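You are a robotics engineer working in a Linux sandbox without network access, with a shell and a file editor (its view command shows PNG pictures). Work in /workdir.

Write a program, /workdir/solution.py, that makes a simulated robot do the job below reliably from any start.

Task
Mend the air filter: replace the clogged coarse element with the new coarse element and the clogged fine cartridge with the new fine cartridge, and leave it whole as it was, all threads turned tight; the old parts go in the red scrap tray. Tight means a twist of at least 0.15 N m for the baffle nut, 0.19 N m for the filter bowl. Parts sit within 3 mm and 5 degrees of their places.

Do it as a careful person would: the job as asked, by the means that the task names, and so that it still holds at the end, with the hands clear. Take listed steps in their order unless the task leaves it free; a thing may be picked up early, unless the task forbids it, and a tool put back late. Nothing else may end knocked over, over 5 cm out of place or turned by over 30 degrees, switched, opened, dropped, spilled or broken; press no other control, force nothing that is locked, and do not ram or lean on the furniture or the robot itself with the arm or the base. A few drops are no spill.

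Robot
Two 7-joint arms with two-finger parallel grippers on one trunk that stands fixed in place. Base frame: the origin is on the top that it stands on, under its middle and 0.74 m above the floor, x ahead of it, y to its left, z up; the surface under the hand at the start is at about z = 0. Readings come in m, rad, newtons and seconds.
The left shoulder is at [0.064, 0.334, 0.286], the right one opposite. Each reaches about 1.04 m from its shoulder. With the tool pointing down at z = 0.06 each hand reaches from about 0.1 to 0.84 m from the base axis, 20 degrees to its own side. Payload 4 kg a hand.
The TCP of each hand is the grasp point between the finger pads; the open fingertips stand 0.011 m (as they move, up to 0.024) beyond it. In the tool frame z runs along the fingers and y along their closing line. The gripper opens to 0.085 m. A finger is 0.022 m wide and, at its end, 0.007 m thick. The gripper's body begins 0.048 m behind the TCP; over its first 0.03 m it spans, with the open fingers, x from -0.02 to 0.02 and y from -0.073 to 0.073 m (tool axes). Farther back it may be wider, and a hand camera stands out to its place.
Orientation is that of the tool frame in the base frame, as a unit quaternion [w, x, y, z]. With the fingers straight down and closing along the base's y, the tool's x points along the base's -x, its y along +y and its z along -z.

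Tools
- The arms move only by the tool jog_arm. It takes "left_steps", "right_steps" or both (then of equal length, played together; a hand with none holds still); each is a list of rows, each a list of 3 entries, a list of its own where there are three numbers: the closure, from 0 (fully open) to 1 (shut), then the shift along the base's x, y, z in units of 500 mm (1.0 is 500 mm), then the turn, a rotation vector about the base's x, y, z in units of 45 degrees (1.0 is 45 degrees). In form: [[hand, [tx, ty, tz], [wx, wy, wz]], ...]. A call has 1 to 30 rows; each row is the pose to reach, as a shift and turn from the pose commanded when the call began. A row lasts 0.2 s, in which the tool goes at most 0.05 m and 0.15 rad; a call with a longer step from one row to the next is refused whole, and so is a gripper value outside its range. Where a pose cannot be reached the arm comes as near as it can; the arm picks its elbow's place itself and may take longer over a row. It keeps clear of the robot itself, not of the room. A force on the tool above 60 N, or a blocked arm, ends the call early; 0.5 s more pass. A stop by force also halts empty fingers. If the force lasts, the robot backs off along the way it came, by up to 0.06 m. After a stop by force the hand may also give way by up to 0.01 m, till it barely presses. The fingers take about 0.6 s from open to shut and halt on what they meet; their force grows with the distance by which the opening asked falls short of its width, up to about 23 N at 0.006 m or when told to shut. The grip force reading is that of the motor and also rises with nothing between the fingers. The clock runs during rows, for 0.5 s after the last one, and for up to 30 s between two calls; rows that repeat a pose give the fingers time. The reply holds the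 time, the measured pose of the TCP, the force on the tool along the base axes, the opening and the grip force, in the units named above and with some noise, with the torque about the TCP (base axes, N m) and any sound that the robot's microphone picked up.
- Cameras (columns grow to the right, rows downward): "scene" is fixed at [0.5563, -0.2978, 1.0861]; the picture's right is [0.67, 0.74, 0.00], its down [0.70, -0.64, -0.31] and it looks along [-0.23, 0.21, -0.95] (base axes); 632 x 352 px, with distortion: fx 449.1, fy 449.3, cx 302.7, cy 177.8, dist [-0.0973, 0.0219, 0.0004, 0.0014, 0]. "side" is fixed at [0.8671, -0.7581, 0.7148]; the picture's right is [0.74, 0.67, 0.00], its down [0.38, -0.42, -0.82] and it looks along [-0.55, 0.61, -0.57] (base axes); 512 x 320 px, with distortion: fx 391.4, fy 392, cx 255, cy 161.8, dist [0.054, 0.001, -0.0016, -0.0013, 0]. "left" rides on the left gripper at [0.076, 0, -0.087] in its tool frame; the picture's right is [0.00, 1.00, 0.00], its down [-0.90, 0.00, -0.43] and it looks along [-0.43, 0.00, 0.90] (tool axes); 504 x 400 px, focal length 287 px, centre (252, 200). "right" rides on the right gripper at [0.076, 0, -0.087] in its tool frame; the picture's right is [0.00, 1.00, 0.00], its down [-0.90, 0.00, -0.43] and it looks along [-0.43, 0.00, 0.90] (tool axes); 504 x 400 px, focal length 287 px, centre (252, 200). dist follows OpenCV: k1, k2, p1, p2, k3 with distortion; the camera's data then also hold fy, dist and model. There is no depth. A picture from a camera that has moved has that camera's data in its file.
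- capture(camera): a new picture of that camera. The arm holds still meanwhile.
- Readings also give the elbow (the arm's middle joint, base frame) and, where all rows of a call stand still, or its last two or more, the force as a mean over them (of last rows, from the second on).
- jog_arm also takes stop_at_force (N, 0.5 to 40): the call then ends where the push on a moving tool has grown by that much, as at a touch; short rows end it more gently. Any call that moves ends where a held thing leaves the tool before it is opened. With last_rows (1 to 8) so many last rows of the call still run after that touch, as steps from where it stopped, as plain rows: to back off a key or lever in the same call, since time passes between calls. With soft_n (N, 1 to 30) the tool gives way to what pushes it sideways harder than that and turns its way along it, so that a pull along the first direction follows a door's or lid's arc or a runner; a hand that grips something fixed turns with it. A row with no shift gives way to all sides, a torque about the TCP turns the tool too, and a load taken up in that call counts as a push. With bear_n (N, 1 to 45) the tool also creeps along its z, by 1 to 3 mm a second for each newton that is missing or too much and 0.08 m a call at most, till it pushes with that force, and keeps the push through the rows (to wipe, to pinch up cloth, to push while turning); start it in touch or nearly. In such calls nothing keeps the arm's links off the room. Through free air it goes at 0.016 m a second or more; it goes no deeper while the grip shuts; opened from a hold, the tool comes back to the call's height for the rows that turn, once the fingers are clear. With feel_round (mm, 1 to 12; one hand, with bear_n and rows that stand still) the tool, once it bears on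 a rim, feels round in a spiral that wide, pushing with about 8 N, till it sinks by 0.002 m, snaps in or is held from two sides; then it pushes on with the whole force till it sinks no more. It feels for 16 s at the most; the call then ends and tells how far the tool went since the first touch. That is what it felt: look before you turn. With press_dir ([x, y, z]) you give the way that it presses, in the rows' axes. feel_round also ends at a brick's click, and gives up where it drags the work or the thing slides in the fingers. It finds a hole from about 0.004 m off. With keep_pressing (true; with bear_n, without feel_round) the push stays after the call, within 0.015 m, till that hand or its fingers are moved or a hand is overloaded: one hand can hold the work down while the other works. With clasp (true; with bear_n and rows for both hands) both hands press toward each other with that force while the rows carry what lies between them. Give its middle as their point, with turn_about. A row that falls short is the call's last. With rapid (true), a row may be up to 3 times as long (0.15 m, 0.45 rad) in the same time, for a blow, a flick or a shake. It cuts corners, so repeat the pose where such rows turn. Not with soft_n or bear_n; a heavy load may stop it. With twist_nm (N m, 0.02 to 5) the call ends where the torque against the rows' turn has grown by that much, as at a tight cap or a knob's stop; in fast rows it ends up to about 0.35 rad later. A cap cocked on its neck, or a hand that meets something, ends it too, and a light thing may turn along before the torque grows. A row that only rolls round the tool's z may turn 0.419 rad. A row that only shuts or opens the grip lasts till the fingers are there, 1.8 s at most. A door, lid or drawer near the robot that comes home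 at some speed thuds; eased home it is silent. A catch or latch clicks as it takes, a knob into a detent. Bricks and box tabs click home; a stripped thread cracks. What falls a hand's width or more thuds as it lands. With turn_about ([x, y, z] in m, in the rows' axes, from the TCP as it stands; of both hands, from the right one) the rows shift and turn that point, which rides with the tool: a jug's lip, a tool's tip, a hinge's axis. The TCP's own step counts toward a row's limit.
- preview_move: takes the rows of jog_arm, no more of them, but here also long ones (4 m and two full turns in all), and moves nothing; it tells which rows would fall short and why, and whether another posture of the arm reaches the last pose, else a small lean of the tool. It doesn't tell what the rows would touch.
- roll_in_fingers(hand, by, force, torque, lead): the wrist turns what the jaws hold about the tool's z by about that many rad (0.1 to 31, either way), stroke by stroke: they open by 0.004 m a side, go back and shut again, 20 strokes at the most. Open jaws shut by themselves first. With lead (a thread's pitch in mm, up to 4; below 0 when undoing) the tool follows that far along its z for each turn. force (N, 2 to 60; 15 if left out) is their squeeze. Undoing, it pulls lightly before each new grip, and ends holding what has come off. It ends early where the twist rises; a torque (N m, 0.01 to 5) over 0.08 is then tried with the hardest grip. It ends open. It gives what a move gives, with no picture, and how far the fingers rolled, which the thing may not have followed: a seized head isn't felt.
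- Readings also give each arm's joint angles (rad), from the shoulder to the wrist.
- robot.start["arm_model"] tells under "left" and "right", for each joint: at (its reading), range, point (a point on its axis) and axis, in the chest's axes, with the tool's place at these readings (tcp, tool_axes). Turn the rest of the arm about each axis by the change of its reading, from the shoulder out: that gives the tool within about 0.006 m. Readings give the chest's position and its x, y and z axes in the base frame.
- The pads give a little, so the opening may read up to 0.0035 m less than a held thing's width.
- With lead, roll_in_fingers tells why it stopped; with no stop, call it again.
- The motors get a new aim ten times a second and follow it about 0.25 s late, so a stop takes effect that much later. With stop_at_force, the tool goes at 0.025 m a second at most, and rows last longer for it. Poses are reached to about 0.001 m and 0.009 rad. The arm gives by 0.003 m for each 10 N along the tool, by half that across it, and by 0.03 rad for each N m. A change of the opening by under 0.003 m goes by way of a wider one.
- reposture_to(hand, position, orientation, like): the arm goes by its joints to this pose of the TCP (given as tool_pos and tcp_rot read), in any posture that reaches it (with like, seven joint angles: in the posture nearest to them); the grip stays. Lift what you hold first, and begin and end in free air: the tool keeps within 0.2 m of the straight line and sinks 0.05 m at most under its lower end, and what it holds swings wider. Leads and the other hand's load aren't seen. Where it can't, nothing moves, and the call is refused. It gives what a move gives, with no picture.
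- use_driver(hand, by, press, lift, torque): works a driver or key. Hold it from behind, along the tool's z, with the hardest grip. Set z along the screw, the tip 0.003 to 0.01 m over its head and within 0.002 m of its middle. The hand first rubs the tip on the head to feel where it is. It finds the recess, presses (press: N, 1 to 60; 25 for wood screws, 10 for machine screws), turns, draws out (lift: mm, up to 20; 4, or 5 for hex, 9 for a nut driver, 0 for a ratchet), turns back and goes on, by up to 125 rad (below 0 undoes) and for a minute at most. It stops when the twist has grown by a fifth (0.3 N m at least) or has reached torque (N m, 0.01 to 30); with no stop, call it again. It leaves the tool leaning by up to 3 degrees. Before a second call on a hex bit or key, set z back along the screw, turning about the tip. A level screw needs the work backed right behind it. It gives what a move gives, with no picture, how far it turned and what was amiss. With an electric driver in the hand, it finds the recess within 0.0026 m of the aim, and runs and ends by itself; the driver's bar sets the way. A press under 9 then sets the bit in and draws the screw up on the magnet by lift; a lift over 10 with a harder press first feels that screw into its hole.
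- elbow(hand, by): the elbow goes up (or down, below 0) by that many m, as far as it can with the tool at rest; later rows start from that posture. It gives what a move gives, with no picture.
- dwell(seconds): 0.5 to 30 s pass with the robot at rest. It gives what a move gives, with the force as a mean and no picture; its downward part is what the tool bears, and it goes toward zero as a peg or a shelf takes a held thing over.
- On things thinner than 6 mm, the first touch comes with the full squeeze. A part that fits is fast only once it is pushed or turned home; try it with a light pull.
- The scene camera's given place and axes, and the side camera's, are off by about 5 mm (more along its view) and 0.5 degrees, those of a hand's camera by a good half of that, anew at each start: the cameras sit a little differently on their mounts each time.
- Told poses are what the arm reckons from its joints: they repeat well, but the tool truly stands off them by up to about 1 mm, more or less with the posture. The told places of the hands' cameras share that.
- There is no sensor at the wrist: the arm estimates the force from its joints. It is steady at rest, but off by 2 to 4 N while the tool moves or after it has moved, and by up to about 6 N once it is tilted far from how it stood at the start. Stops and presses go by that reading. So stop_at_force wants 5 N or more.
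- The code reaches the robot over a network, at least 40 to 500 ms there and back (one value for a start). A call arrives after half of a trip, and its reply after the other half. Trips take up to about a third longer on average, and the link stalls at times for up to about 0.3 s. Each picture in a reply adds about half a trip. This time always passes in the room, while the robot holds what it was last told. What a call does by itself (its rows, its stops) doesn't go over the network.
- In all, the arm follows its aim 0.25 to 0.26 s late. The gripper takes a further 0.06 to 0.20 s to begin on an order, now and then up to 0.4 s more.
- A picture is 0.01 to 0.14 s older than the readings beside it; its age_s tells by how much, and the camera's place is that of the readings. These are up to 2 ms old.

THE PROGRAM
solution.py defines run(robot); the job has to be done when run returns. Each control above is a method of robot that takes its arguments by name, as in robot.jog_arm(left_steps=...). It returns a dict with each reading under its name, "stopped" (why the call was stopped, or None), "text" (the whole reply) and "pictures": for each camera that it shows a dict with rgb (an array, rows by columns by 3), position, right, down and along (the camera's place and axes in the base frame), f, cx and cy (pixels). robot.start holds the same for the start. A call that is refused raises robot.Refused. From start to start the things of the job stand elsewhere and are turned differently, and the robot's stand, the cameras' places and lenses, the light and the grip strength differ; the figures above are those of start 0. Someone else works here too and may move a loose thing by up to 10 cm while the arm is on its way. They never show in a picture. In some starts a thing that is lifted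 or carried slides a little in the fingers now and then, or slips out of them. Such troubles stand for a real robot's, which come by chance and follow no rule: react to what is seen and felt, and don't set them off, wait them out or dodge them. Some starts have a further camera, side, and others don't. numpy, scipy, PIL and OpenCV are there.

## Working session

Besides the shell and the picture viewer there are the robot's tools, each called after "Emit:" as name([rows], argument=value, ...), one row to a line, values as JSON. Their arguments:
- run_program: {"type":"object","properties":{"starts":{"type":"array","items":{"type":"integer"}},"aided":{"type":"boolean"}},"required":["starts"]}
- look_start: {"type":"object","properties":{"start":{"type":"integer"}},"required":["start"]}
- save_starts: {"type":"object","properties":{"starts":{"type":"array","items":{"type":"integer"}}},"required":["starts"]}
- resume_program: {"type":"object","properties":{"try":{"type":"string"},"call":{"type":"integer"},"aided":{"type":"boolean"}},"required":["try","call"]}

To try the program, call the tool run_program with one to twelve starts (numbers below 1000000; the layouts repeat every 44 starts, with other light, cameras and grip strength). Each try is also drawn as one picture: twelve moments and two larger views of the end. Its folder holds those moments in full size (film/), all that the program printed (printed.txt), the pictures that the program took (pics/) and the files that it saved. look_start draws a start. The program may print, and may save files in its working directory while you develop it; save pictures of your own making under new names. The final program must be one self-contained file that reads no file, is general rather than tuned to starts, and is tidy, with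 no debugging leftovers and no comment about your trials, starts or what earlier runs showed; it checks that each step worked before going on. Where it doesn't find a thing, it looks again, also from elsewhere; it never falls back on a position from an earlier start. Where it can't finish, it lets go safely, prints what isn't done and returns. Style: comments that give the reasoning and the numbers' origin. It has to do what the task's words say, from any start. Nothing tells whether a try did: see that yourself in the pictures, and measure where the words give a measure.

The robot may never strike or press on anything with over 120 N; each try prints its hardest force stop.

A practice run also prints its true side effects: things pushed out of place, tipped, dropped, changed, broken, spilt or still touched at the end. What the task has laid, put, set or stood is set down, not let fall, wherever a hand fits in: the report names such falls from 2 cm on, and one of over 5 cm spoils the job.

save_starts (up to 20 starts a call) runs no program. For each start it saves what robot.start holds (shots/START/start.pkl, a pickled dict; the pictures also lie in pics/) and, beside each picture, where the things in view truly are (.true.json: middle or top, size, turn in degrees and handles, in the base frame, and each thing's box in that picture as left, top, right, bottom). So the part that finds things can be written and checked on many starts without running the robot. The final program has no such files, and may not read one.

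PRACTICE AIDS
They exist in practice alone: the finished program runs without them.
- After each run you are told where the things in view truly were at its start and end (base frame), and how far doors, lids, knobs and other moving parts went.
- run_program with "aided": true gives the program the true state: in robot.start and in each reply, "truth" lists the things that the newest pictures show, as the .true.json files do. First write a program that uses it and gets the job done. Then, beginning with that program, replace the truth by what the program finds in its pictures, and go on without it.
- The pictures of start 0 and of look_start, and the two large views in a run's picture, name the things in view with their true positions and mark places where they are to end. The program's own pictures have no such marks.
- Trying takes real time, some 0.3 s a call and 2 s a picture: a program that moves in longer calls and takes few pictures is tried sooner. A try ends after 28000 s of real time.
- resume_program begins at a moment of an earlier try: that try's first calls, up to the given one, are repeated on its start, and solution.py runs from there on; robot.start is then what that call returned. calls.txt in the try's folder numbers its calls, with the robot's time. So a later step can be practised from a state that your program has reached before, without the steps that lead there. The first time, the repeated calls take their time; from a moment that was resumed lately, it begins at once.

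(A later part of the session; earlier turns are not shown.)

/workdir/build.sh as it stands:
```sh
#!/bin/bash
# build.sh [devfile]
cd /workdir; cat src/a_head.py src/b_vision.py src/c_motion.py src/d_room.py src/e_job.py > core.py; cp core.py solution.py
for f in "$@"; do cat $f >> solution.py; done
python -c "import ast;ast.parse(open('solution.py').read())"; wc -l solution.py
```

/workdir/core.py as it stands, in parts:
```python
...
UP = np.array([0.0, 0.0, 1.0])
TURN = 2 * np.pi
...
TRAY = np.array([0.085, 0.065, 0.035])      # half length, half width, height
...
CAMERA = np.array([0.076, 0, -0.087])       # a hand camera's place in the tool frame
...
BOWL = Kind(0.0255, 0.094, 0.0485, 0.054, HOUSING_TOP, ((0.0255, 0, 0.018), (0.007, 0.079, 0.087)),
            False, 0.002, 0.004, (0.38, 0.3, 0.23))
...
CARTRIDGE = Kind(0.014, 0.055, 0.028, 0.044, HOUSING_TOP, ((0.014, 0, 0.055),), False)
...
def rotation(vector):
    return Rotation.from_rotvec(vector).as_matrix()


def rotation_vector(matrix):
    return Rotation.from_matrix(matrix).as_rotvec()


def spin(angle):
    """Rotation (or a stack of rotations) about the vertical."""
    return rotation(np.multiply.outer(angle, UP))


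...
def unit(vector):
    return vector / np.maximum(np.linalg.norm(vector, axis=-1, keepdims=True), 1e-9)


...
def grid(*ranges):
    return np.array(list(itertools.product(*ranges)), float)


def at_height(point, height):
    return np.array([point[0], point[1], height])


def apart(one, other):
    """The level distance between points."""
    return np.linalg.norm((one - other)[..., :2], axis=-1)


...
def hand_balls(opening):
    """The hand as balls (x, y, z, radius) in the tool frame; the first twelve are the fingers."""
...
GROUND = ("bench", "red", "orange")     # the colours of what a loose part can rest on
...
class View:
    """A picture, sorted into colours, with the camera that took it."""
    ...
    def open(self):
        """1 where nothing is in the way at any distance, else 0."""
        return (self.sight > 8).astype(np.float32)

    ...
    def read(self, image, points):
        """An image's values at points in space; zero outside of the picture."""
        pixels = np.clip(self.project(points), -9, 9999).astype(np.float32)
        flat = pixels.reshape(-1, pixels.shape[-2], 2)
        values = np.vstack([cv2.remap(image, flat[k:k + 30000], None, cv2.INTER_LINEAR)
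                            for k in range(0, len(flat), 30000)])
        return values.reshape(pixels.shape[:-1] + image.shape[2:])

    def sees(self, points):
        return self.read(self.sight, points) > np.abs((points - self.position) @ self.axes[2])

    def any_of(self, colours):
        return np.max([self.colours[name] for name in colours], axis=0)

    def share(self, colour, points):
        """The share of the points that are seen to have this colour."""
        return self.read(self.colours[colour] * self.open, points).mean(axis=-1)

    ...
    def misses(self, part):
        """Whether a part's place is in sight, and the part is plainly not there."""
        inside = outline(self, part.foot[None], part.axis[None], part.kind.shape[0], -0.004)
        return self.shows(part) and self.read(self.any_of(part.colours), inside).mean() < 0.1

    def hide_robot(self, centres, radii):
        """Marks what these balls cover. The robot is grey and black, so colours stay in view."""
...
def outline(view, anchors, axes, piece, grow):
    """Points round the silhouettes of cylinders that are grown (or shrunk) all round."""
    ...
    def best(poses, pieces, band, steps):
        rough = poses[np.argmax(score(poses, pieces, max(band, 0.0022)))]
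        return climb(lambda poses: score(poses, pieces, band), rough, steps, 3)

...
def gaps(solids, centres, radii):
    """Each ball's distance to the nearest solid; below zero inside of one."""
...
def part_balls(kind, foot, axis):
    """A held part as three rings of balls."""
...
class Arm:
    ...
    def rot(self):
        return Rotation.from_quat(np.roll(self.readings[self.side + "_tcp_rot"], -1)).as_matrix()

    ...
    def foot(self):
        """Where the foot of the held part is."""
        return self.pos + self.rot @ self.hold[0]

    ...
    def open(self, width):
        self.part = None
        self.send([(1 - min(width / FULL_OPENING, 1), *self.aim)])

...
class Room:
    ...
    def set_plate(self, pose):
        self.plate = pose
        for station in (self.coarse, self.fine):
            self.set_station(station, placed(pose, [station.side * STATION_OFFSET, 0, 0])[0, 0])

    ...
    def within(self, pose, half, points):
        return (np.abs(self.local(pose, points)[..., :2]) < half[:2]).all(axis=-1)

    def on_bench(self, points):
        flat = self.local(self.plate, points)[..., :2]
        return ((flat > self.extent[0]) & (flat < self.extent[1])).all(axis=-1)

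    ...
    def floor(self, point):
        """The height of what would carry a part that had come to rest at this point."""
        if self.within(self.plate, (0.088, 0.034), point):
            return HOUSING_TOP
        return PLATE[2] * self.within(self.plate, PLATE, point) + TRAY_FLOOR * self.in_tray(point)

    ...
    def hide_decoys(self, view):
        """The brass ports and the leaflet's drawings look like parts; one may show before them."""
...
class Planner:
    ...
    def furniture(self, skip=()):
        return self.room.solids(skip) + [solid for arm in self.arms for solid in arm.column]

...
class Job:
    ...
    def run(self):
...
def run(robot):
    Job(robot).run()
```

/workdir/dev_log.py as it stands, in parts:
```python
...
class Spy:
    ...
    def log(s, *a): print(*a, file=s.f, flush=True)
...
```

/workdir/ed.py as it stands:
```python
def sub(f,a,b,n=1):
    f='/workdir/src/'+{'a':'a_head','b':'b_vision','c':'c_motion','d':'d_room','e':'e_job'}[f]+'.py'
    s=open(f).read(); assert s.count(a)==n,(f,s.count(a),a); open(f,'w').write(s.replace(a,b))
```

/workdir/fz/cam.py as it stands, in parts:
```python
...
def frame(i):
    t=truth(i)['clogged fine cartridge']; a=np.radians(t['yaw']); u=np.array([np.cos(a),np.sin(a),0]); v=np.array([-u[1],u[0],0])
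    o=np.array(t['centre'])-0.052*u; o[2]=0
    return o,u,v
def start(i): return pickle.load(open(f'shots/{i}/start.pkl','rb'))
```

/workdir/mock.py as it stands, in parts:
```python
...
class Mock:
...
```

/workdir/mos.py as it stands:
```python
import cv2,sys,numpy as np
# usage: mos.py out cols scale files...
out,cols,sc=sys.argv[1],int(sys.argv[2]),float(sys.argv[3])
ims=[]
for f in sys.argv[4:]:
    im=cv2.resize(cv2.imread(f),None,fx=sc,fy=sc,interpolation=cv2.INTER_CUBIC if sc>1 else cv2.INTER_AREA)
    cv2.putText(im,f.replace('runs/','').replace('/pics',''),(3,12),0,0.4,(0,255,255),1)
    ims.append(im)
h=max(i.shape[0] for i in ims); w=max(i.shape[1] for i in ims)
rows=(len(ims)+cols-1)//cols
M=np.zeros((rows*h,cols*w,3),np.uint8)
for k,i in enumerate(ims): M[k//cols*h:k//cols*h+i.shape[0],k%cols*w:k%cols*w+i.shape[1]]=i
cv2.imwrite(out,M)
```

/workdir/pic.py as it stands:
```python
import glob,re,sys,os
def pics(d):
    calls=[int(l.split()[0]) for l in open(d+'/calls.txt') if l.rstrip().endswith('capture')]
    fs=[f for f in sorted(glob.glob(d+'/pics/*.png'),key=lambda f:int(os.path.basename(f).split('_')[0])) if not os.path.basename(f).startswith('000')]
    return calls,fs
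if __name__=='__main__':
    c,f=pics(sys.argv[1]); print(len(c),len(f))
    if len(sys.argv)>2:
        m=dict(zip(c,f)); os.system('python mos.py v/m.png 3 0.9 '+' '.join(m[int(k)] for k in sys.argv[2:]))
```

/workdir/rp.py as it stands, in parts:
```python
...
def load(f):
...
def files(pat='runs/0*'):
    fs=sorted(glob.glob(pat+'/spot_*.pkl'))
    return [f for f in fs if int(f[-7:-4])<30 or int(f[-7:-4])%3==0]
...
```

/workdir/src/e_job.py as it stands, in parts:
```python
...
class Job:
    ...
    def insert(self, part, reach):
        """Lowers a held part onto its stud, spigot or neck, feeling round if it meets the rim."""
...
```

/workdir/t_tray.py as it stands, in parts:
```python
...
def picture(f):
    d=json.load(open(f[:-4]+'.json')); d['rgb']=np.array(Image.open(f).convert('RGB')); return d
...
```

Emit:
run_program(starts=[3074,3068,4004,4005,4006,4007,4008,4009,4010,4011,4012,4013])

```text
start 3074: the program ran to its end; ended at 798 s after 266 calls; force stops 0; side effects: none; picture: runs/049_start3074/film.png
truly, at the start (base frame, m): new coarse element middle [0.313, -0.23, 0.017], turned 88.0 degrees; new fine cartridge middle [0.302, -0.004, 0.028], turned 89.0 degrees; baffle nut middle [0.318, -0.1, 0.102], turned 0.0 degrees; filter bowl middle [0.318, -0.1, 0.109], turned 0.0 degrees; filter bowl middle [0.422, -0.1, 0.109], turned 0.0 degrees; clogged coarse element middle [0.318, -0.1, 0.079], turned 0.0 degrees; clogged fine cartridge middle [0.422, -0.1, 0.09], turned 0.0 degrees; red scrap tray top [0.63, -0.095, 0.004], turned 0.0 degrees; filter leaflet middle [0.412, 0.196, 0.133], turned -15.0 degrees
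truly, at the end (base frame, m): new coarse element middle [0.318, -0.101, 0.079], turned 33.0 degrees; new fine cartridge middle [0.422, -0.099, 0.09], turned 43.0 degrees; baffle nut middle [0.318, -0.1, 0.102], turned 47.0 degrees; filter bowl middle [0.318, -0.1, 0.109], turned -34.0 degrees; filter bowl middle [0.422, -0.1, 0.109], turned 145.0 degrees; clogged coarse element middle [0.61, -0.092, 0.021], turned -11.0 degrees; clogged fine cartridge middle [0.668, -0.093, 0.032], turned -68.0 degrees; red scrap tray top [0.63, -0.095, 0.004], turned 0.0 degrees; filter leaflet middle [0.412, 0.196, 0.133], turned -15.0 degrees; red scrap tray middle [0.63, -0.095, 0.018], turned 0.0 degrees
Both inserts are replaced, all threads are tight, the old parts are scrapped.
t 798 calls 266

start 3068: the program ran to its end; ended at 779 s after 280 calls; force stops 0; side effects: none; picture: runs/049_start3068/film.png
truly, at the start (base frame, m): new coarse element middle [0.16, 0.034, 0.017], turned 121.0 degrees; new fine cartridge middle [0.304, -0.192, 0.028], turned 167.0 degrees; baffle nut middle [0.2, -0.118, 0.102], turned -90.0 degrees; filter bowl middle [0.2, -0.118, 0.109], turned -90.0 degrees; filter bowl middle [0.2, -0.222, 0.109], turned -90.0 degrees; clogged coarse element middle [0.2, -0.118, 0.079], turned -90.0 degrees; clogged fine cartridge middle [0.2, -0.222, 0.09], turned -90.0 degrees; red scrap tray top [0.205, -0.43, 0.004], turned -90.0 degrees; filter leaflet middle [0.516, -0.168, 0.133], turned -111.0 degrees; red scrap tray middle [0.205, -0.43, 0.018], turned -90.0 degrees
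truly, at the end (base frame, m): new coarse element middle [0.201, -0.119, 0.079], turned 54.0 degrees; new fine cartridge middle [0.199, -0.222, 0.09], turned 122.0 degrees; baffle nut middle [0.2, -0.118, 0.102], turned -73.0 degrees; filter bowl middle [0.2, -0.118, 0.109], turned 2.0 degrees; filter bowl middle [0.2, -0.222, 0.109], turned -59.0 degrees; clogged coarse element middle [0.204, -0.371, 0.021], turned -146.0 degrees; clogged fine cartridge middle [0.205, -0.421, 0.032], turned -147.0 degrees; red scrap tray top [0.205, -0.431, 0.004], turned -90.0 degrees; filter leaflet middle [0.516, -0.168, 0.133], turned -111.0 degrees; red scrap tray middle [0.205, -0.431, 0.018], turned -90.0 degrees
Both inserts are replaced, all threads are tight, the old parts are scrapped.
t 779 calls 280

start 4004: the program ran to its end; ended at 794 s after 275 calls; force stops 0; side effects: none; picture: runs/049_start4004/film.png
truly, at the start (base frame, m): new coarse element middle [0.127, 0.036, 0.017], turned 44.0 degrees; new fine cartridge middle [0.232, -0.195, 0.028], turned -66.0 degrees; baffle nut middle [0.318, -0.1, 0.102], turned 0.0 degrees; filter bowl middle [0.318, -0.1, 0.109], turned 0.0 degrees; filter bowl middle [0.422, -0.1, 0.109], turned 0.0 degrees; clogged coarse element middle [0.318, -0.1, 0.079], turned 0.0 degrees; clogged fine cartridge middle [0.422, -0.1, 0.09], turned 0.0 degrees; red scrap tray top [0.63, -0.095, 0.004], turned 0.0 degrees; filter leaflet middle [0.405, 0.147, 0.133], turned -6.0 degrees; red scrap tray middle [0.63, -0.095, 0.018], turned 0.0 degrees
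truly, at the end (base frame, m): new coarse element middle [0.318, -0.1, 0.079], turned 1.0 degrees; new fine cartridge middle [0.423, -0.1, 0.09], turned -48.0 degrees; baffle nut middle [0.318, -0.1, 0.102], turned 175.0 degrees; filter bowl middle [0.318, -0.1, 0.109], turned 17.0 degrees; filter bowl middle [0.422, -0.1, 0.109], turned 92.0 degrees; clogged coarse element middle [0.608, -0.097, 0.021], turned -11.0 degrees; clogged fine cartridge middle [0.664, -0.093, 0.032], turned -68.0 degrees; red scrap tray top [0.63, -0.095, 0.004], turned 0.0 degrees; filter leaflet middle [0.405, 0.147, 0.133], turned -6.0 degrees; red scrap tray middle [0.63, -0.095, 0.018], turned 0.0 degrees
Both inserts are replaced, all threads are tight, the old parts are scrapped.
t 794 calls 275

start 4005: the program ran to its end; ended at 944 s after 307 calls; force stops 0; side effects: none; picture: runs/049_start4005/film.png
truly, at the start (base frame, m): new coarse element middle [0.09, 0.148, 0.017], turned -34.0 degrees; new fine cartridge middle [0.107, 0.258, 0.028], turned 112.0 degrees; baffle nut middle [0.2, -0.018, 0.102], turned -90.0 degrees; filter bowl middle [0.2, -0.018, 0.109], turned -90.0 degrees; filter bowl middle [0.2, -0.122, 0.109], turned -90.0 degrees; clogged coarse element middle [0.2, -0.018, 0.079], turned -90.0 degrees; clogged fine cartridge middle [0.2, -0.122, 0.09], turned -90.0 degrees; red scrap tray top [0.205, -0.33, 0.004], turned -90.0 degrees; filter leaflet middle [0.488, -0.097, 0.133], turned -87.0 degrees; red scrap tray middle [0.205, -0.33, 0.018], turned -90.0 degrees
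truly, at the end (base frame, m): new coarse element middle [0.2, -0.018, 0.079], turned -57.0 degrees; new fine cartridge middle [0.2, -0.123, 0.09], turned 44.0 degrees; baffle nut middle [0.2, -0.018, 0.102], turned 42.0 degrees; filter bowl middle [0.2, -0.018, 0.109], turned 55.0 degrees; filter bowl middle [0.2, -0.122, 0.109], turned 113.0 degrees; clogged coarse element middle [0.205, -0.313, 0.021], turned -100.0 degrees; clogged fine cartridge middle [0.208, -0.368, 0.032], turned -146.0 degrees; red scrap tray top [0.205, -0.33, 0.004], turned -90.0 degrees; filter leaflet middle [0.488, -0.097, 0.133], turned -87.0 degrees; red scrap tray middle [0.205, -0.33, 0.018], turned -90.0 degrees
Both inserts are replaced, all threads are tight, the old parts are scrapped.
t 943 calls 307

start 4006: the program ran to its end; ended at 831 s after 280 calls; force stops 0; side effects: none; picture: runs/049_start4006/film.png
truly, at the start (base frame, m): new coarse element middle [0.3, 0.085, 0.017], turned -27.0 degrees; new fine cartridge middle [0.148, 0.262, 0.028], turned -126.0 degrees; baffle nut middle [0.2, 0.082, 0.102], turned -90.0 degrees; filter bowl middle [0.2, 0.082, 0.109], turned -90.0 degrees; filter bowl middle [0.2, -0.022, 0.109], turned -90.0 degrees; clogged coarse element middle [0.2, 0.082, 0.079], turned -90.0 degrees; clogged fine cartridge middle [0.2, -0.022, 0.09], turned -90.0 degrees; red scrap tray top [0.205, -0.23, 0.004], turned -90.0 degrees; filter leaflet middle [0.512, -0.007, 0.133], turned -83.0 degrees; red scrap tray middle [0.205, -0.23, 0.018], turned -90.0 degrees
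truly, at the end (base frame, m): new coarse element middle [0.2, 0.082, 0.079], turned -18.0 degrees; new fine cartridge middle [0.2, -0.021, 0.09], turned -31.0 degrees; baffle nut middle [0.2, 0.082, 0.102], turned -128.0 degrees; filter bowl middle [0.2, 0.082, 0.109], turned -86.0 degrees; filter bowl middle [0.2, -0.022, 0.109], turned 16.0 degrees; clogged coarse element middle [0.22, -0.213, 0.021], turned 159.0 degrees; clogged fine cartridge middle [0.207, -0.175, 0.032], turned -90.0 degrees; red scrap tray top [0.205, -0.23, 0.004], turned -90.0 degrees; filter leaflet middle [0.512, -0.007, 0.133], turned -83.0 degrees; red scrap tray middle [0.205, -0.23, 0.018], turned -90.0 degrees
Both inserts are replaced, all threads are tight, the old parts are scrapped.
t 831 calls 280

start 4007: the program ran to its end; ended at 904 s after 310 calls; force stops 0; side effects: none; picture: runs/049_start4007/film.png
truly, at the start (base frame, m): new coarse element middle [0.284, 0.215, 0.017], turned 7.0 degrees; new fine cartridge middle [0.196, 0.144, 0.028], turned -71.0 degrees; baffle nut middle [0.2, -0.018, 0.102], turned -90.0 degrees; filter bowl middle [0.2, -0.018, 0.109], turned -90.0 degrees; filter bowl middle [0.2, -0.122, 0.109], turned -90.0 degrees; clogged coarse element middle [0.2, -0.018, 0.079], turned -90.0 degrees; clogged fine cartridge middle [0.2, -0.122, 0.09], turned -90.0 degrees; red scrap tray top [0.205, -0.33, 0.004], turned -90.0 degrees; filter leaflet middle [0.489, -0.104, 0.133], turned -103.0 degrees; red scrap tray middle [0.205, -0.33, 0.018], turned -90.0 degrees
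truly, at the end (base frame, m): new coarse element middle [0.2, -0.018, 0.079], turned -62.0 degrees; new fine cartridge middle [0.2, -0.122, 0.09], turned -101.0 degrees; baffle nut middle [0.2, -0.018, 0.102], turned 30.0 degrees; filter bowl middle [0.2, -0.018, 0.109], turned 4.0 degrees; filter bowl middle [0.2, -0.122, 0.109], turned 95.0 degrees; clogged coarse element middle [0.206, -0.308, 0.021], turned -101.0 degrees; clogged fine cartridge middle [0.206, -0.366, 0.032], turned -146.0 degrees; red scrap tray top [0.205, -0.33, 0.004], turned -90.0 degrees; filter leaflet middle [0.489, -0.104, 0.133], turned -103.0 degrees; red scrap tray middle [0.205, -0.33, 0.018], turned -90.0 degrees
Both inserts are replaced, all threads are tight, the old parts are scrapped.
t 904 calls 310

start 4008: the program ran to its end; ended at 793 s after 264 calls; force stops 0; side effects: none; picture: runs/049_start4008/film.png
truly, at the start (base frame, m): new coarse element middle [0.103, 0.139, 0.017], turned 14.0 degrees; new fine cartridge middle [0.203, 0.284, 0.028], turned -131.0 degrees; baffle nut middle [0.2, 0.132, 0.102], turned -90.0 degrees; filter bowl middle [0.2, 0.132, 0.109], turned -90.0 degrees; filter bowl middle [0.2, 0.028, 0.109], turned -90.0 degrees; clogged coarse element middle [0.2, 0.132, 0.079], turned -90.0 degrees; clogged fine cartridge middle [0.2, 0.028, 0.09], turned -90.0 degrees; red scrap tray top [0.205, -0.18, 0.004], turned -90.0 degrees; filter leaflet middle [0.5, 0.216, 0.133], turned -94.0 degrees; red scrap tray middle [0.205, -0.18, 0.018], turned -90.0 degrees; parts bin middle [0.6, 0.54, 0.063], turned -87.0 degrees
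truly, at the end (base frame, m): new coarse element middle [0.201, 0.132, 0.079], turned -55.0 degrees; new fine cartridge middle [0.2, 0.028, 0.09], turned -120.0 degrees; baffle nut middle [0.2, 0.132, 0.102], turned -67.0 degrees; filter bowl middle [0.2, 0.132, 0.109], turned 22.0 degrees; filter bowl middle [0.2, 0.028, 0.109], turned 127.0 degrees; clogged coarse element middle [0.225, -0.143, 0.021], turned -157.0 degrees; clogged fine cartridge middle [0.201, -0.206, 0.032], turned -145.0 degrees; red scrap tray top [0.205, -0.18, 0.004], turned -90.0 degrees; filter leaflet middle [0.5, 0.216, 0.133], turned -94.0 degrees; red scrap tray middle [0.205, -0.18, 0.018], turned -90.0 degrees
Both inserts are replaced, all threads are tight, the old parts are scrapped.
t 793 calls 264

start 4009: the program ran to its end; ended at 832 s after 295 calls; force stops 0; side effects: none; picture: runs/049_start4009/film.png
truly, at the start (base frame, m): new coarse element middle [0.1, -0.225, 0.017], turned -110.0 degrees; new fine cartridge middle [0.318, 0.043, 0.028], turned 80.0 degrees; baffle nut middle [0.318, -0.1, 0.102], turned 0.0 degrees; filter bowl middle [0.318, -0.1, 0.109], turned 0.0 degrees; filter bowl middle [0.422, -0.1, 0.109], turned 0.0 degrees; clogged coarse element middle [0.318, -0.1, 0.079], turned 0.0 degrees; clogged fine cartridge middle [0.422, -0.1, 0.09], turned 0.0 degrees; red scrap tray top [0.63, -0.095, 0.004], turned 0.0 degrees; filter leaflet middle [0.37, 0.248, 0.133], turned 13.0 degrees
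truly, at the end (base frame, m): new coarse element middle [0.318, -0.099, 0.079], turned -123.0 degrees; new fine cartridge middle [0.421, -0.1, 0.09], turned 80.0 degrees; baffle nut middle [0.318, -0.1, 0.102], turned -42.0 degrees; filter bowl middle [0.318, -0.1, 0.109], turned 20.0 degrees; filter bowl middle [0.422, -0.1, 0.109], turned 101.0 degrees; clogged coarse element middle [0.61, -0.097, 0.021], turned -11.0 degrees; clogged fine cartridge middle [0.667, -0.095, 0.032], turned -77.0 degrees; red scrap tray top [0.63, -0.095, 0.004], turned 0.0 degrees; filter leaflet middle [0.37, 0.248, 0.133], turned 13.0 degrees; red scrap tray middle [0.63, -0.095, 0.018], turned 0.0 degrees
Both inserts are replaced, all threads are tight, the old parts are scrapped.
t 832 calls 295

start 4010: the program ran to its end; ended at 762 s after 275 calls; force stops 0; side effects: none; picture: runs/049_start4010/film.png
truly, at the start (base frame, m): new coarse element middle [0.196, 0.358, 0.017], turned 126.0 degrees; new fine cartridge middle [0.166, 0.246, 0.028], turned 106.0 degrees; baffle nut middle [0.15, 0.132, 0.102], turned -90.0 degrees; filter bowl middle [0.15, 0.132, 0.109], turned -90.0 degrees; filter bowl middle [0.15, 0.028, 0.109], turned -90.0 degrees; clogged coarse element middle [0.15, 0.132, 0.079], turned -90.0 degrees; clogged fine cartridge middle [0.15, 0.028, 0.09], turned -90.0 degrees; red scrap tray top [0.155, -0.18, 0.004], turned -90.0 degrees; filter leaflet middle [0.456, 0.125, 0.133], turned -82.0 degrees; parts bin middle [0.55, 0.54, 0.063], turned -87.0 degrees
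truly, at the end (base frame, m): new coarse element middle [0.15, 0.133, 0.079], turned -165.0 degrees; new fine cartridge middle [0.15, 0.028, 0.09], turned 95.0 degrees; baffle nut middle [0.15, 0.132, 0.102], turned -156.0 degrees; filter bowl middle [0.15, 0.132, 0.109], turned 2.0 degrees; filter bowl middle [0.15, 0.028, 0.109], turned 24.0 degrees; clogged coarse element middle [0.154, -0.147, 0.021], turned -111.0 degrees; clogged fine cartridge middle [0.182, -0.159, 0.032], turned 168.0 degrees; red scrap tray top [0.155, -0.18, 0.004], turned -90.0 degrees; filter leaflet middle [0.456, 0.125, 0.133], turned -82.0 degrees; red scrap tray middle [0.155, -0.18, 0.018], turned -90.0 degrees
Both inserts are replaced, all threads are tight, the old parts are scrapped.
t 762 calls 275

start 4011: the program ran to its end; ended at 922 s after 287 calls; force stops 0; side effects: none; picture: runs/049_start4011/film.png
truly, at the start (base frame, m): new coarse element middle [0.184, -0.017, 0.017], turned 53.0 degrees; new fine cartridge middle [0.04, -0.166, 0.028], turned -70.0 degrees; baffle nut middle [0.318, -0.1, 0.102], turned 0.0 degrees; filter bowl middle [0.318, -0.1, 0.109], turned 0.0 degrees; filter bowl middle [0.422, -0.1, 0.109], turned 0.0 degrees; clogged coarse element middle [0.318, -0.1, 0.079], turned 0.0 degrees; clogged fine cartridge middle [0.422, -0.1, 0.09], turned 0.0 degrees; red scrap tray top [0.63, -0.095, 0.004], turned 0.0 degrees; filter leaflet middle [0.452, 0.125, 0.133], turned -9.0 degrees
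truly, at the end (base frame, m): new coarse element middle [0.318, -0.1, 0.079], turned 55.0 degrees; new fine cartridge middle [0.422, -0.1, 0.09], turned -122.0 degrees; baffle nut middle [0.318, -0.1, 0.102], turned 63.0 degrees; filter bowl middle [0.318, -0.1, 0.109], turned 21.0 degrees; filter bowl middle [0.422, -0.1, 0.109], turned 149.0 degrees; clogged coarse element middle [0.609, -0.097, 0.021], turned -11.0 degrees; clogged fine cartridge middle [0.666, -0.096, 0.032], turned -68.0 degrees; red scrap tray top [0.63, -0.095, 0.004], turned 0.0 degrees; filter leaflet middle [0.452, 0.125, 0.133], turned -9.0 degrees; red scrap tray middle [0.63, -0.095, 0.018], turned 0.0 degrees
Both inserts are replaced, all threads are tight, the old parts are scrapped.
t 922 calls 287

start 4012: the program ran to its end; ended at 762 s after 250 calls; force stops 0; side effects: none; picture: runs/049_start4012/film.png
truly, at the start (base frame, m): new coarse element middle [0.281, 0.034, 0.017], turned 154.0 degrees; new fine cartridge middle [0.198, 0.247, 0.028], turned -96.0 degrees; baffle nut middle [0.15, 0.132, 0.102], turned -90.0 degrees; filter bowl middle [0.15, 0.132, 0.109], turned -90.0 degrees; filter bowl middle [0.15, 0.028, 0.109], turned -90.0 degrees; clogged coarse element middle [0.15, 0.132, 0.079], turned -90.0 degrees; clogged fine cartridge middle [0.15, 0.028, 0.09], turned -90.0 degrees; red scrap tray top [0.155, -0.18, 0.004], turned -90.0 degrees; filter leaflet middle [0.478, 0.042, 0.133], turned -82.0 degrees; parts bin middle [0.55, 0.54, 0.063], turned -87.0 degrees
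truly, at the end (base frame, m): new coarse element middle [0.15, 0.132, 0.079], turned 150.0 degrees; new fine cartridge middle [0.15, 0.029, 0.09], turned -75.0 degrees; baffle nut middle [0.15, 0.132, 0.102], turned -142.0 degrees; filter bowl middle [0.15, 0.132, 0.109], turned 58.0 degrees; filter bowl middle [0.15, 0.028, 0.109], turned 23.0 degrees; clogged coarse element middle [0.157, -0.145, 0.021], turned -134.0 degrees; clogged fine cartridge middle [0.186, -0.161, 0.032], turned 156.0 degrees; red scrap tray top [0.155, -0.18, 0.004], turned -90.0 degrees; filter leaflet middle [0.478, 0.042, 0.133], turned -82.0 degrees; red scrap tray middle [0.155, -0.18, 0.018], turned -90.0 degrees
Both inserts are replaced, all threads are tight, the old parts are scrapped.
t 762 calls 250

start 4013: the program ran to its end; ended at 762 s after 272 calls; force stops 0; side effects: none; picture: runs/049_start4013/film.png
truly, at the start (base frame, m): new coarse element middle [0.213, 0.015, 0.017], turned -92.0 degrees; new fine cartridge middle [0.268, -0.226, 0.028], turned -82.0 degrees; baffle nut middle [0.318, -0.1, 0.102], turned 0.0 degrees; filter bowl middle [0.318, -0.1, 0.109], turned 0.0 degrees; filter bowl middle [0.422, -0.1, 0.109], turned 0.0 degrees; clogged coarse element middle [0.318, -0.1, 0.079], turned 0.0 degrees; clogged fine cartridge middle [0.422, -0.1, 0.09], turned 0.0 degrees; red scrap tray top [0.63, -0.095, 0.004], turned 0.0 degrees; filter leaflet middle [0.489, 0.127, 0.133], turned -2.0 degrees
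truly, at the end (base frame, m): new coarse element middle [0.318, -0.1, 0.079], turned 160.0 degrees; new fine cartridge middle [0.422, -0.099, 0.09], turned -96.0 degrees; baffle nut middle [0.318, -0.1, 0.102], turned 49.0 degrees; filter bowl middle [0.318, -0.1, 0.109], turned 47.0 degrees; filter bowl middle [0.422, -0.1, 0.109], turned 147.0 degrees; clogged coarse element middle [0.606, -0.099, 0.021], turned -11.0 degrees; clogged fine cartridge middle [0.664, -0.093, 0.032], turned -90.0 degrees; red scrap tray top [0.63, -0.095, 0.004], turned 0.0 degrees; filter leaflet middle [0.489, 0.127, 0.133], turned -2.0 degrees; red scrap tray middle [0.63, -0.095, 0.018], turned 0.0 degrees
Both inserts are replaced, all threads are tight, the old parts are scrapped.
t 762 calls 272
```

```bash
cd /workdir && ./build.sh && cat > mock2.py <<'EOF'
import signal,io,contextlib
from mock import *
def _al(*a): raise TimeoutError('cpu')
signal.signal(signal.SIGALRM,_al)
class NJob(MJob):
    def prepare(s):
        super().prepare(); r=s.room; g=s.rng
        r.plate=r.plate+g.normal(size=3)*[0.001,0.001,0.01]
        if r.leaflet is not None: r.leaflet=r.leaflet+g.normal(size=3)*[0.007,0.007,0.025]
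        r.extent=r.extent+g.normal(size=(2,2))*0.008
        if r.bin is not None and g.random()<0.5: r.bin=r.bin+g.normal(size=3)*[0.03,0.03,0.2]; r.bin_score=g.uniform(0.25,0.5)
        for _ in range(3):
            c=r.plate[:2]+g.normal(size=2)*0.25; r.bare&=np.linalg.norm(r.cells[:,:2]-c,axis=1)>g.uniform(0.02,0.06)
    def spot_tray(s,v):
        ok=super().spot_tray(v)
        if s.live: s.room.tray=s.room.tray+s.rng.normal(size=3)*[0.003,0.003,0.015]
        return ok
    def check_tray(s,v): s.spot_tray(v)
    def spot_part(s,part,v,near=0):
        ok=super().spot_part(part,v,near)
        if s.live: part.foot=part.foot+at_height(s.rng.normal(size=2)*0.0015,0)
        return ok
    def fetch(s,part,plan,taker):
        P=s.robot.P[part.name]; r=s.room
        if part.place=='bench' and part.name not in s.moved and s.rng.random()<0.35:
            sol=s.planner.furniture((part,))
            for _ in range(50):
                f=P['foot']+s.rng.uniform(0.03,0.1)*spin(s.rng.uniform(0,TURN))[:,0]; b=part_balls(part.kind,f,P['axis'])
                if gaps(sol,b[:,:3],b[:,3]).min()>0.012 and r.floor(f)==0 and r.on_bench(f+0.03*grid((-1,1),(-1,1),[0])).all():
                    P['foot']=f; s.moved[part.name]=f[:2].round(3).tolist(); break
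        return super().fetch(part,plan,taker)
def trial(a):
    i,seed=a; m=Mock(i); j=NJob(m); j.rng=np.random.default_rng([i,seed]); j.moved={}; out=io.StringIO(); c=time.process_time()
    with contextlib.redirect_stdout(out):
        signal.alarm(150)
        try: j.run()
        except Exception: traceback.print_exc(file=out,limit=-3)
        signal.alarm(0)
    L=out.getvalue().strip().split('\n'); ok=L[-1].startswith('Both')
    print('OK ' if ok else 'BAD',i,seed,'t %.0f cpu %.0f fall %.3f nset %d'%(m.t,time.process_time()-c,max(m.falls+[0]),len(L)-1),(j.moved if len(L)>1 else ''),' | '.join(dict.fromkeys(L[:-1] if ok else L))[:400],flush=True)
    return j,m
def quiet(a): trial(a)
if __name__=='__main__':
    import multiprocessing
    cv2.setNumThreads(1)
    with multiprocessing.Pool(2) as P: list(P.imap_unordered(quiet,eval(sys.argv[1])))
EOF
cp core.py core_m2.py; nohup python mock2.py '[(i,s) for s in range(6) for i in range(44)]' > m2a.txt 2>&1 &
sleep 560; wc -l m2a.txt; grep -v "nset 0" m2a.txt | cut -c1-420
```

```text
2301 solution.py
89 m2a.txt
OK  8 0 t 776 cpu 11 fall 0.002 nset 1 {'new element': [0.325, 0.064], 'baffle nut': [0.262, 0.065], "fine filter's bowl": [0.297, -0.002], "coarse filter's bowl": [-0.014, 0.213]} Setback: the right arm has no free way to [-0.01  0.21  0.14]
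OK  16 0 t 1003 cpu 13 fall 0.000 nset 1 {'baffle nut': [0.267, -0.038], 'new cartridge': [0.386, -0.177], "coarse filter's bowl": [0.322, -0.161]} Setback: the right arm has no free way to [0.32 0.16 0.11]
OK  43 0 t 986 cpu 12 fall 0.000 nset 1 {'new element': [-0.002, -0.144], "fine filter's bowl": [-0.027, -0.198]} Setback: the left arm has no free way to [-0.03 -0.2   0.14]
OK  16 1 t 1035 cpu 12 fall 0.000 nset 1 {'baffle nut': [0.258, -0.021], 'new cartridge': [0.331, -0.204], "fine filter's bowl": [0.276, 0.04]} Setback: the right arm has no free way to [0.32 0.16 0.11]
OK  19 1 t 938 cpu 15 fall 0.002 nset 1 {'baffle nut': [0.073, -0.165]} Setback: the left arm has no free way to [ 0.21 -0.41  0.1 ]
OK  32 1 t 862 cpu 11 fall 0.002 nset 1 {'new cartridge': [0.37, -0.149], "fine filter's bowl": [-0.003, -0.198]} Setback: the left arm has no free way to [ 0.18 -0.38  0.1 ]
```

```bash
cd /workdir && sleep 575; wc -l m2a.txt
```

```text
179 m2a.txt
```

```bash
cd /workdir && sleep 540; wc -l m2a.txt; grep -v "nset 0" m2a.txt | tail -n +7 | cut -c1-420; sort -k5 -n -r m2a.txt | head -5 | cut -c1-80
```

```text
258 m2a.txt
OK  5 2 t 929 cpu 16 fall 0.000 nset 1 {'new cartridge': [0.301, 0.006], "fine filter's bowl": [0.505, -0.341]} Setback: the right arm has no free way to [0.44 0.04 0.14]
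OK  19 2 t 1157 cpu 20 fall 0.002 nset 1 {'new element': [0.047, -0.25], 'baffle nut': [-0.054, -0.132], "coarse filter's bowl": [0.169, 0.072]} Setback: the left arm has no free way to [ 0.19 -0.37  0.1 ]
OK  32 2 t 856 cpu 12 fall 0.002 nset 1 {'baffle nut': [0.002, -0.141], 'new cartridge': [0.286, -0.154], "fine filter's bowl": [0.076, -0.199]} Setback: the left arm has no free way to [ 0.19 -0.38  0.1 ]
OK  39 2 t 923 cpu 14 fall 0.002 nset 1 {'new element': [0.403, 0.233], 'new cartridge': [0.073, 0.198], "fine filter's bowl": [0.297, 0.252], "coarse filter's bowl": [0.064, 0.09]} Setback: there is no place for the clogged cartridge
OK  19 3 t 1129 cpu 19 fall 0.002 nset 1 {'new element': [0.074, -0.244], 'new cartridge': [0.196, 0.212], "coarse filter's bowl": [0.195, 0.094]} Setback: the left arm has no free way to [ 0.2  -0.37  0.1 ]
OK  19 4 t 970 cpu 17 fall 0.002 nset 1 {'clogged cartridge': [0.346, -0.026], "coarse filter's bowl": [0.244, 0.05]} Setback: the left arm has no free way to [ 0.2  -0.41  0.1 ]
OK  32 4 t 896 cpu 13 fall 0.002 nset 1 {'new cartridge': [0.294, -0.107], "fine filter's bowl": [0.075, -0.164]} Setback: the left arm has no free way to [ 0.2  -0.41  0.1 ]
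OK  8 5 t 1026 cpu 25 fall 0.002 nset 4 {'baffle nut': [0.285, 0.181], 'new cartridge': [0.15, 0.32], "coarse filter's bowl": [0.04, 0.11]} Setback: there is no place for the clogged cartridge | Setback: the right arm has no free way to [0.2  0.25 0.14]
OK  24 5 t 925 cpu 12 fall 0.002 nset 1 {'clogged cartridge': [0.226, 0.274], 'new cartridge': [0.028, 0.094]} Setback: there is no place for the clogged cartridge
OK  32 5 t 894 cpu 13 fall 0.002 nset 2 {"coarse filter's bowl": [0.279, 0.017]} Setback: the left arm has no free way to [ 0.22 -0.41  0.1 ] | Setback: the left hand fell short of [ 0.34  -0.06   0.109]
OK  19 2 t 1157 cpu 20 fall 0.002 nset 1 {'new element': [0.047, -0.25], 'baffle
OK  19 3 t 1129 cpu 19 fall 0.002 nset 1 {'new element': [0.074, -0.244], 'new c
OK  3 0 t 1074 cpu 18 fall 0.000 nset 0  
OK  16 3 t 1074 cpu 14 fall 0.000 nset 0  
OK  1 5 t 1061 cpu 15 fall 0.000 nset 0  
```

```bash
cd /workdir && grep -c "^OK" m2a.txt; grep -c "^BAD" m2a.txt; grep -A1 -h "capture<look<scrap" runs/04[4-9]*/log.txt | grep SPOT | awk '{print $2,$3,$4}' | sort | uniq -c; cat > t_scr.py <<'EOF'
import glob,re,os
from pic import pics
out=[]
for f in sorted(glob.glob('runs/04[4-9]*/log.txt')):
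    L=open(f).read().split('\n'); c,fs=pics(os.path.dirname(f)); m=dict(zip(c,fs))
    for a,b in zip(L,L[1:]):
        if 'capture<look<scrap' in a and ' False ' in b[:40]: out.append(m[int(a.split()[0])])
print(len(out)); os.system('python mos.py v/m.png 4 0.6 '+' '.join(out[::max(1,len(out)//8)][:8]))
EOF
python t_scr.py
```

```text
262
0
     46 clogged cartridge False
     15 clogged cartridge True
      6 clogged element False
     55 clogged element True
52
```

View /workdir/v/m.png

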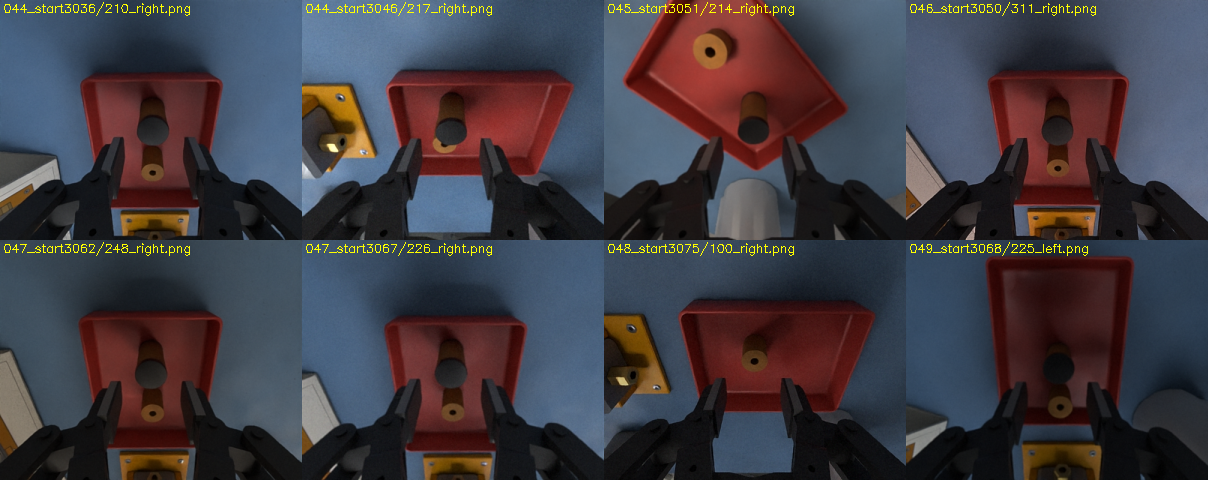

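```bash
cd /workdir && cat > t_scr2.py <<'EOF'
from t_tray import *
def samples():
    out=[]
    for f in sorted(glob.glob('runs/04[4-9]*/log.txt')):
        L=open(f).read().split('\n'); c,fs=pics(os.path.dirname(f)); m=dict(zip(c,fs)); lay=int(f.split('start')[1].split('/')[0])%44; el=None
        for k,a in enumerate(L):
            if 'capture<look<scrap' in a:
                g=re.search(r'p\(([^)]*)\) y\S+ tl(\S+) o(0\.\d+)',L[k-2]); cart='cartridge' in L[k+1]; p=np.array(g.group(1).split(),float)
                out.append((m[int(a.split()[0])],lay,cart,p,float(g.group(3)),el if cart else None)); el=p
    return out
class R:
    def __init__(s,i): s.start=cam.start(i)
def setup(s):
    f,lay,cart,p,op,el=s; job=Job(R(lay)); room=job.room; o,u,v=cam.frame(lay); yaw=np.arctan2(u[1],u[0])
    room.set_plate(np.r_[o[:2],yaw]); room.tray=np.r_[(o+0.26*u+0.005*v)[:2],yaw]; room.extent=np.array([[-0.6,-0.32],[0.6,0.53]])
    view=View(picture(f)); rot=view.axes.T@np.array([[0,1,0],[-0.9,0,-0.43],[-0.43,0,0.9]]); rot=rotation(rotation_vector(rot)); pos=view.position-rot@CAMERA
    b=hand_balls(op); b=b[b[:,2]>-0.08]; view.hide_robot(b[:,:3]@rot.T+pos,b[:,3]*1.55); room.hide_decoys(view)
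    part=room.old_cartridge if cart else room.old_element; part.place='tray'; part.foot=at_height(p,0.004)
    if el is not None: room.old_element.place='tray'; room.old_element.foot=at_height(el,0.004)
    return job,part,view
def one(s):
    job,part,view=setup(s); kind=part.kind
    fits=[x for x in job.fits(part,view,True)]; best=max(fits,key=lambda x:x[0],default=(0,part.foot+1,UP))
    good=max([x for x in fits if apart(x[1],part.foot)<0.015 and x[2][2]>0.9],key=lambda x:x[0],default=(0,part.foot,UP)); foot=good[1]
    inner,outer=(outline(view,foot[None],UP[None],kind.shape[0],g) for g in (-0.0012,0.0024))
    own=view.any_of(part.colours); foreign=np.maximum(view.any_of({"green","brown","red","paper","blue"}-set(part.colours))-own,0)
    eye=unit(view.position-foot-UP*kind.height/2); side=foot+UP*kind.height/2+np.linspace(-0.015,0.015,9)[:,None]*UP+kind.radius*unit(eye-eye[2]*UP)
    lg=view.read(view.logs,side).mean(axis=0); lt=view.read(view.logs,outer[0]); lt=np.median(lt,axis=0)
    return (s[2],best[0],good[0],1000*apart(best[1],part.foot),view.sees(inner).mean(),view.read(foreign,inner).mean(),view.read(view.any_of(GROUND),outer).mean(),view.share('brown',side),view.share('red',side),view.read(own,inner).mean(),view.read(own,outer).mean(),lg[0]-lg[1],lg[2]-lg[1],lt[0]-lt[1],lt[2]-lt[1],view.misses(part))
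if __name__=='__main__':
    import multiprocessing
    S=samples()
    with multiprocessing.Pool(2) as P: A=np.array(P.map(one,S),float)
    np.set_printoptions(suppress=True,linewidth=170,precision=2)
    print('cart best good err | sees foreign ground sideBrown sideRed ownIn ownOut | side r b | tray r b | misses')
    for c in (0,1):
        B=A[A[:,0]==c]; print(len(B),'found',((B[:,1]>=0.6)&(B[:,3]<15)).sum(),'wrong',((B[:,1]>=0.6)&(B[:,3]>=15)).sum()); print(np.percentile(B,(0,10,50,90,100),axis=0))
EOF
python t_scr2.py
```

```text
cart best good err | sees foreign ground sideBrown sideRed ownIn ownOut | side r b | tray r b | misses
61 found 55 wrong 0
[[  0.     0.49   0.28   0.21   1.     0.     0.98   0.     0.02   0.54   0.     0.48  -1.03   0.65  -0.17   0.  ]
 [  0.     0.62   0.62   1.06   1.     0.02   1.     0.01   0.07   0.63   0.     0.54  -0.91   0.71  -0.14   0.  ]
 [  0.     0.94   0.94   2.85   1.     0.09   1.     0.14   0.12   0.71   0.     0.68  -0.83   0.84  -0.08   0.  ]
 [  0.     1.06   1.06   8.84   1.     0.27   1.     0.57   0.29   0.85   0.     0.82  -0.7    0.97  -0.04   0.  ]
 [  0.     1.09   1.09 127.45   1.     0.44   1.     0.97   0.58   0.98   0.     0.85  -0.45   1.07   0.     0.  ]]
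61 found 14 wrong 1
[[  1.     0.18   0.     0.35   1.     0.07   0.69   0.     0.     0.28   0.     0.44  -0.81   0.55  -0.44   0.  ]
 [  1.     0.19   0.18   1.35   1.     0.18   0.92   0.37   0.18   0.45   0.     0.52  -0.72   0.6   -0.15   0.  ]
 [  1.     0.36   0.3    4.98   1.     0.44   0.96   0.62   0.41   0.55   0.01   0.65  -0.64   0.71  -0.05   0.  ]
 [  1.     0.88   0.88  18.11   1.     0.53   1.     0.91   0.58   0.79   0.19   0.79  -0.55   0.94  -0.01   0.  ]
 [  1.     1.11   1.11 131.83   1.     0.72   1.     1.     0.99   0.89   0.33   1.09  -0.25   1.01   0.02   0.  ]]
```

```bash
cd /workdir && ls runs/0*/spot_*.pkl | wc -l; (time timeout 280 python rp.py) 2>&1 | grep -v "^user\|^sys\|^$" | head -12 | cut -c1-150; python - <<'EOF'
import sys; sys.path.insert(0,'/workdir')
from ed import sub
sub('b','''    foreign = view.any_of({"green", "brown", "red", "paper", "blue"} - set(part.colours))
    foreign = np.maximum(foreign - layers[..., 3], 0)
''','''    # In the tray a cartridge's dark caps take on its red, so that does not speak against one.
    foreign = {"green", "brown", "paper", "blue"} | (set() if kind is CARTRIDGE else {"red"})
    foreign = np.maximum(view.any_of(foreign - set(part.colours)) - layers[..., 3], 0)
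''')
EOF
./build.sh; python t_scr2.py | grep found; timeout 280 python rp.py | head -12 | cut -c1-150
```

```text
2298
real	4m40.015s
2302 solution.py
61 found 55 wrong 0
61 found 59 wrong 2
```

```bash
cd /workdir && pkill -f rp.py; cat > rp2.py <<'EOF'
from rp import *
import multiprocessing,collections
def name(f): return pickle.load(open(f,'rb'))['part']
if __name__=='__main__':
    if not os.path.exists('/tmp/cart.pkl'): pickle.dump([f for f in files() if 'cartridge' in name(f)],open('/tmp/cart.pkl','wb'))
    fs=pickle.load(open('/tmp/cart.pkl','rb'))
    with multiprocessing.Pool(2) as P: res=P.map(one,fs)
    pickle.dump(res,open(sys.argv[1],'wb')); c=collections.defaultdict(collections.Counter)
    for r in res: c[(r[3],'hand' if r[1] in('left','right') else 'fixed')][r[4]]+=1
    for k in sorted(c): print(k,dict(c[k]))
EOF
time timeout 280 python rp2.py /tmp/new.pkl; sed -i 's/(set() if kind is CARTRIDGE else {"red"})/{"red"}/' core.py; timeout 280 python rp2.py /tmp/old.pkl; ./build.sh; python - <<'EOF'
import pickle
a,b=(pickle.load(open(f,'rb')) for f in ('/tmp/old.pkl','/tmp/new.pkl'))
for x,y in zip(a,b):
    if x[4]!=y[4]: print(x[0],x[1],x[3],x[4],'->',y[4],x[5],y[5],y[7],y[10])
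EOF
```

```text
('clogged cartridge', 'hand') {'TP': 12}
('new cartridge', 'fixed') {'TP': 1, 'TN': 24}
('new cartridge', 'hand') {'FN': 1, 'TP': 8, 'TN': 25}
('clogged cartridge', 'hand') {'TP': 12}
('new cartridge', 'fixed') {'TP': 1, 'TN': 24}
('new cartridge', 'hand') {'FN': 1, 'TP': 8, 'TN': 25}
2302 solution.py
real	0m8.115s
user	0m7.114s
sys	0m2.144s
```

```bash
cd /workdir && cat > t_scr3.py <<'EOF'
from t_scr2 import *
import t_scr2
def fp(s):
    # element pictures: no cartridge in the tray; any find there is false
    job,part,view=setup(s); room=job.room; out=[]
    for p in (room.old_cartridge,room.new_cartridge):
        p.place='lost'; p.fallen=True; p.foot=at_height(room.tray,0.004)
        out.append(max([x[0] for x in job.fits(p,view,True) if room.within(room.tray,TRAY+0.02,x[1])],default=0))
    return out
def start(i):
    job=Job(R(i)); room=job.room; o,u,v=cam.frame(i); yaw=np.arctan2(u[1],u[0]); room.set_plate(np.r_[o[:2],yaw]); room.tray=np.r_[(o+0.26*u+0.005*v)[:2],yaw]; room.extent=np.array([[-0.6,-0.32],[0.6,0.53]]); out=[]
    for p in (room.old_cartridge,room.new_cartridge):
        p.place='lost'; p.fallen=True; p.foot=at_height(room.tray,0.004); best=0
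        for n,pic in job.robot.start['pictures'].items():
            view=job.view(n,pic); room.hide_decoys(view); best=max([best]+[x[0] for x in job.fits(p,view,False) if room.within(room.tray,TRAY+0.02,x[1])])
        out.append(best)
    return out
if __name__=='__main__':
    import multiprocessing
    S=samples(); np.set_printoptions(precision=2,suppress=True)
    with multiprocessing.Pool(2) as P:
        A=np.array(P.map(fp,[s for s in S if not s[2]])); B=np.array(P.map(start,range(44))); C=P.map(t_scr2.one,[s for s in S if s[2]])
    print('hand',np.sort(A,axis=0)[-5:].T,'start',np.sort(B,axis=0)[-5:].T)
    print([(s[0],np.round(c[1:4],2).tolist()) for s,c in zip([s for s in S if s[2]],C) if c[1]>=0.6 and c[3]>15])
EOF
timeout 280 python t_scr3.py; sed -i 's/(set() if kind is CARTRIDGE else {"red"})/{"red"}/' core.py; timeout 280 python t_scr3.py; ./build.sh
```

```text
hand [[0.52 0.53 0.53 0.55 0.55]
 [0.18 0.35 0.39 0.39 0.39]] start [[0.   0.   0.   0.   0.31]
 [0.   0.   0.   0.   0.  ]]
[('runs/044_start3038/pics/223_right.png', [0.87, 0.0, 15.46]), ('runs/046_start3049/pics/243_right.png', [0.79, 0.0, 19.44])]
hand [[0.18 0.18 0.18 0.19 0.23]
 [0.18 0.18 0.18 0.18 0.18]] start [[0.   0.   0.   0.   0.31]
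 [0.   0.   0.   0.   0.  ]]
[('runs/044_start3038/pics/223_right.png', [0.77, 0.0, 15.46])]
2302 solution.py
```

```bash
cd /workdir && python - <<'EOF'
import sys; sys.path.insert(0,'/workdir')
from ed import sub
sub('b','''    # In the tray a cartridge's dark caps take on its red, so that does not speak against one.
    foreign = {"green", "brown", "paper", "blue"} | (set() if kind is CARTRIDGE else {"red"})
    foreign = np.maximum(view.any_of(foreign - set(part.colours)) - layers[..., 3], 0)
''','''    # In the tray a part takes on some of its red. A bowl is too faint to be allowed that doubt.
    red = view.colours["red"] * (1 if kind is BOWL else 0.5)
    foreign = np.maximum(view.any_of({"green", "brown", "paper", "blue"} - set(part.colours)), red)
    foreign = np.maximum(foreign - layers[..., 3], 0)
''')
EOF
./build.sh; python t_scr2.py | grep found; timeout 280 python t_scr3.py; sed -i "s/if 'cartridge' in name(f)/if 'bowl' not in name(f)/; s#/tmp/cart.pkl#/tmp/nonbowl.pkl#g" rp2.py; timeout 200 python rp2.py /tmp/new.pkl >/dev/null; sed -i 's/(1 if kind is BOWL else 0.5)/1/' core.py; timeout 200 python rp2.py /tmp/old.pkl; ./build.sh; python - <<'EOF'
import pickle
a,b=(pickle.load(open(f,'rb')) for f in ('/tmp/old.pkl','/tmp/new.pkl'))
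for x,y in zip(a,b):
    if x[4]!=y[4]: print(x[0],x[1],x[3],x[4],'->',y[4],x[5],y[5],y[7],y[10])
EOF
```

```text
2303 solution.py
61 found 61 wrong 0
61 found 52 wrong 5
hand [[0.37 0.37 0.38 0.38 0.38]
 [0.18 0.18 0.18 0.19 0.19]] start [[0.   0.   0.   0.   0.31]
 [0.   0.   0.   0.   0.  ]]
[('runs/044_start3038/pics/223_right.png', [0.87, 0.0, 15.46]), ('runs/046_start3049/pics/243_right.png', [0.65, 0.0, 18.11]), ('runs/046_start3051/pics/238_right.png', [0.73, 0.63, 27.67]), ('runs/046_start3052/pics/274_left.png', [0.65, 0.63, 29.31]), ('runs/047_start3064/pics/234_right.png', [0.66, 0.54, 17.41])]
('baffle nut', 'fixed') {'TP': 1}
('baffle nut', 'hand') {'TP': 8, 'FN': 1}
('clogged cartridge', 'hand') {'TP': 12}
('clogged element', 'fixed') {'TP': 1}
('clogged element', 'hand') {'FP': 1, 'TP': 9}
('new cartridge', 'fixed') {'TP': 1, 'TN': 24}
('new cartridge', 'hand') {'FN': 1, 'TP': 8, 'TN': 25}
('new element', 'hand') {'TP': 9}
2303 solution.py
runs/031_start2203/spot_003.pkl left clogged element FP -> TP 0.67 0.69 [0.219, -0.224, 0.013] [0.216, -0.221, 0.013]
```

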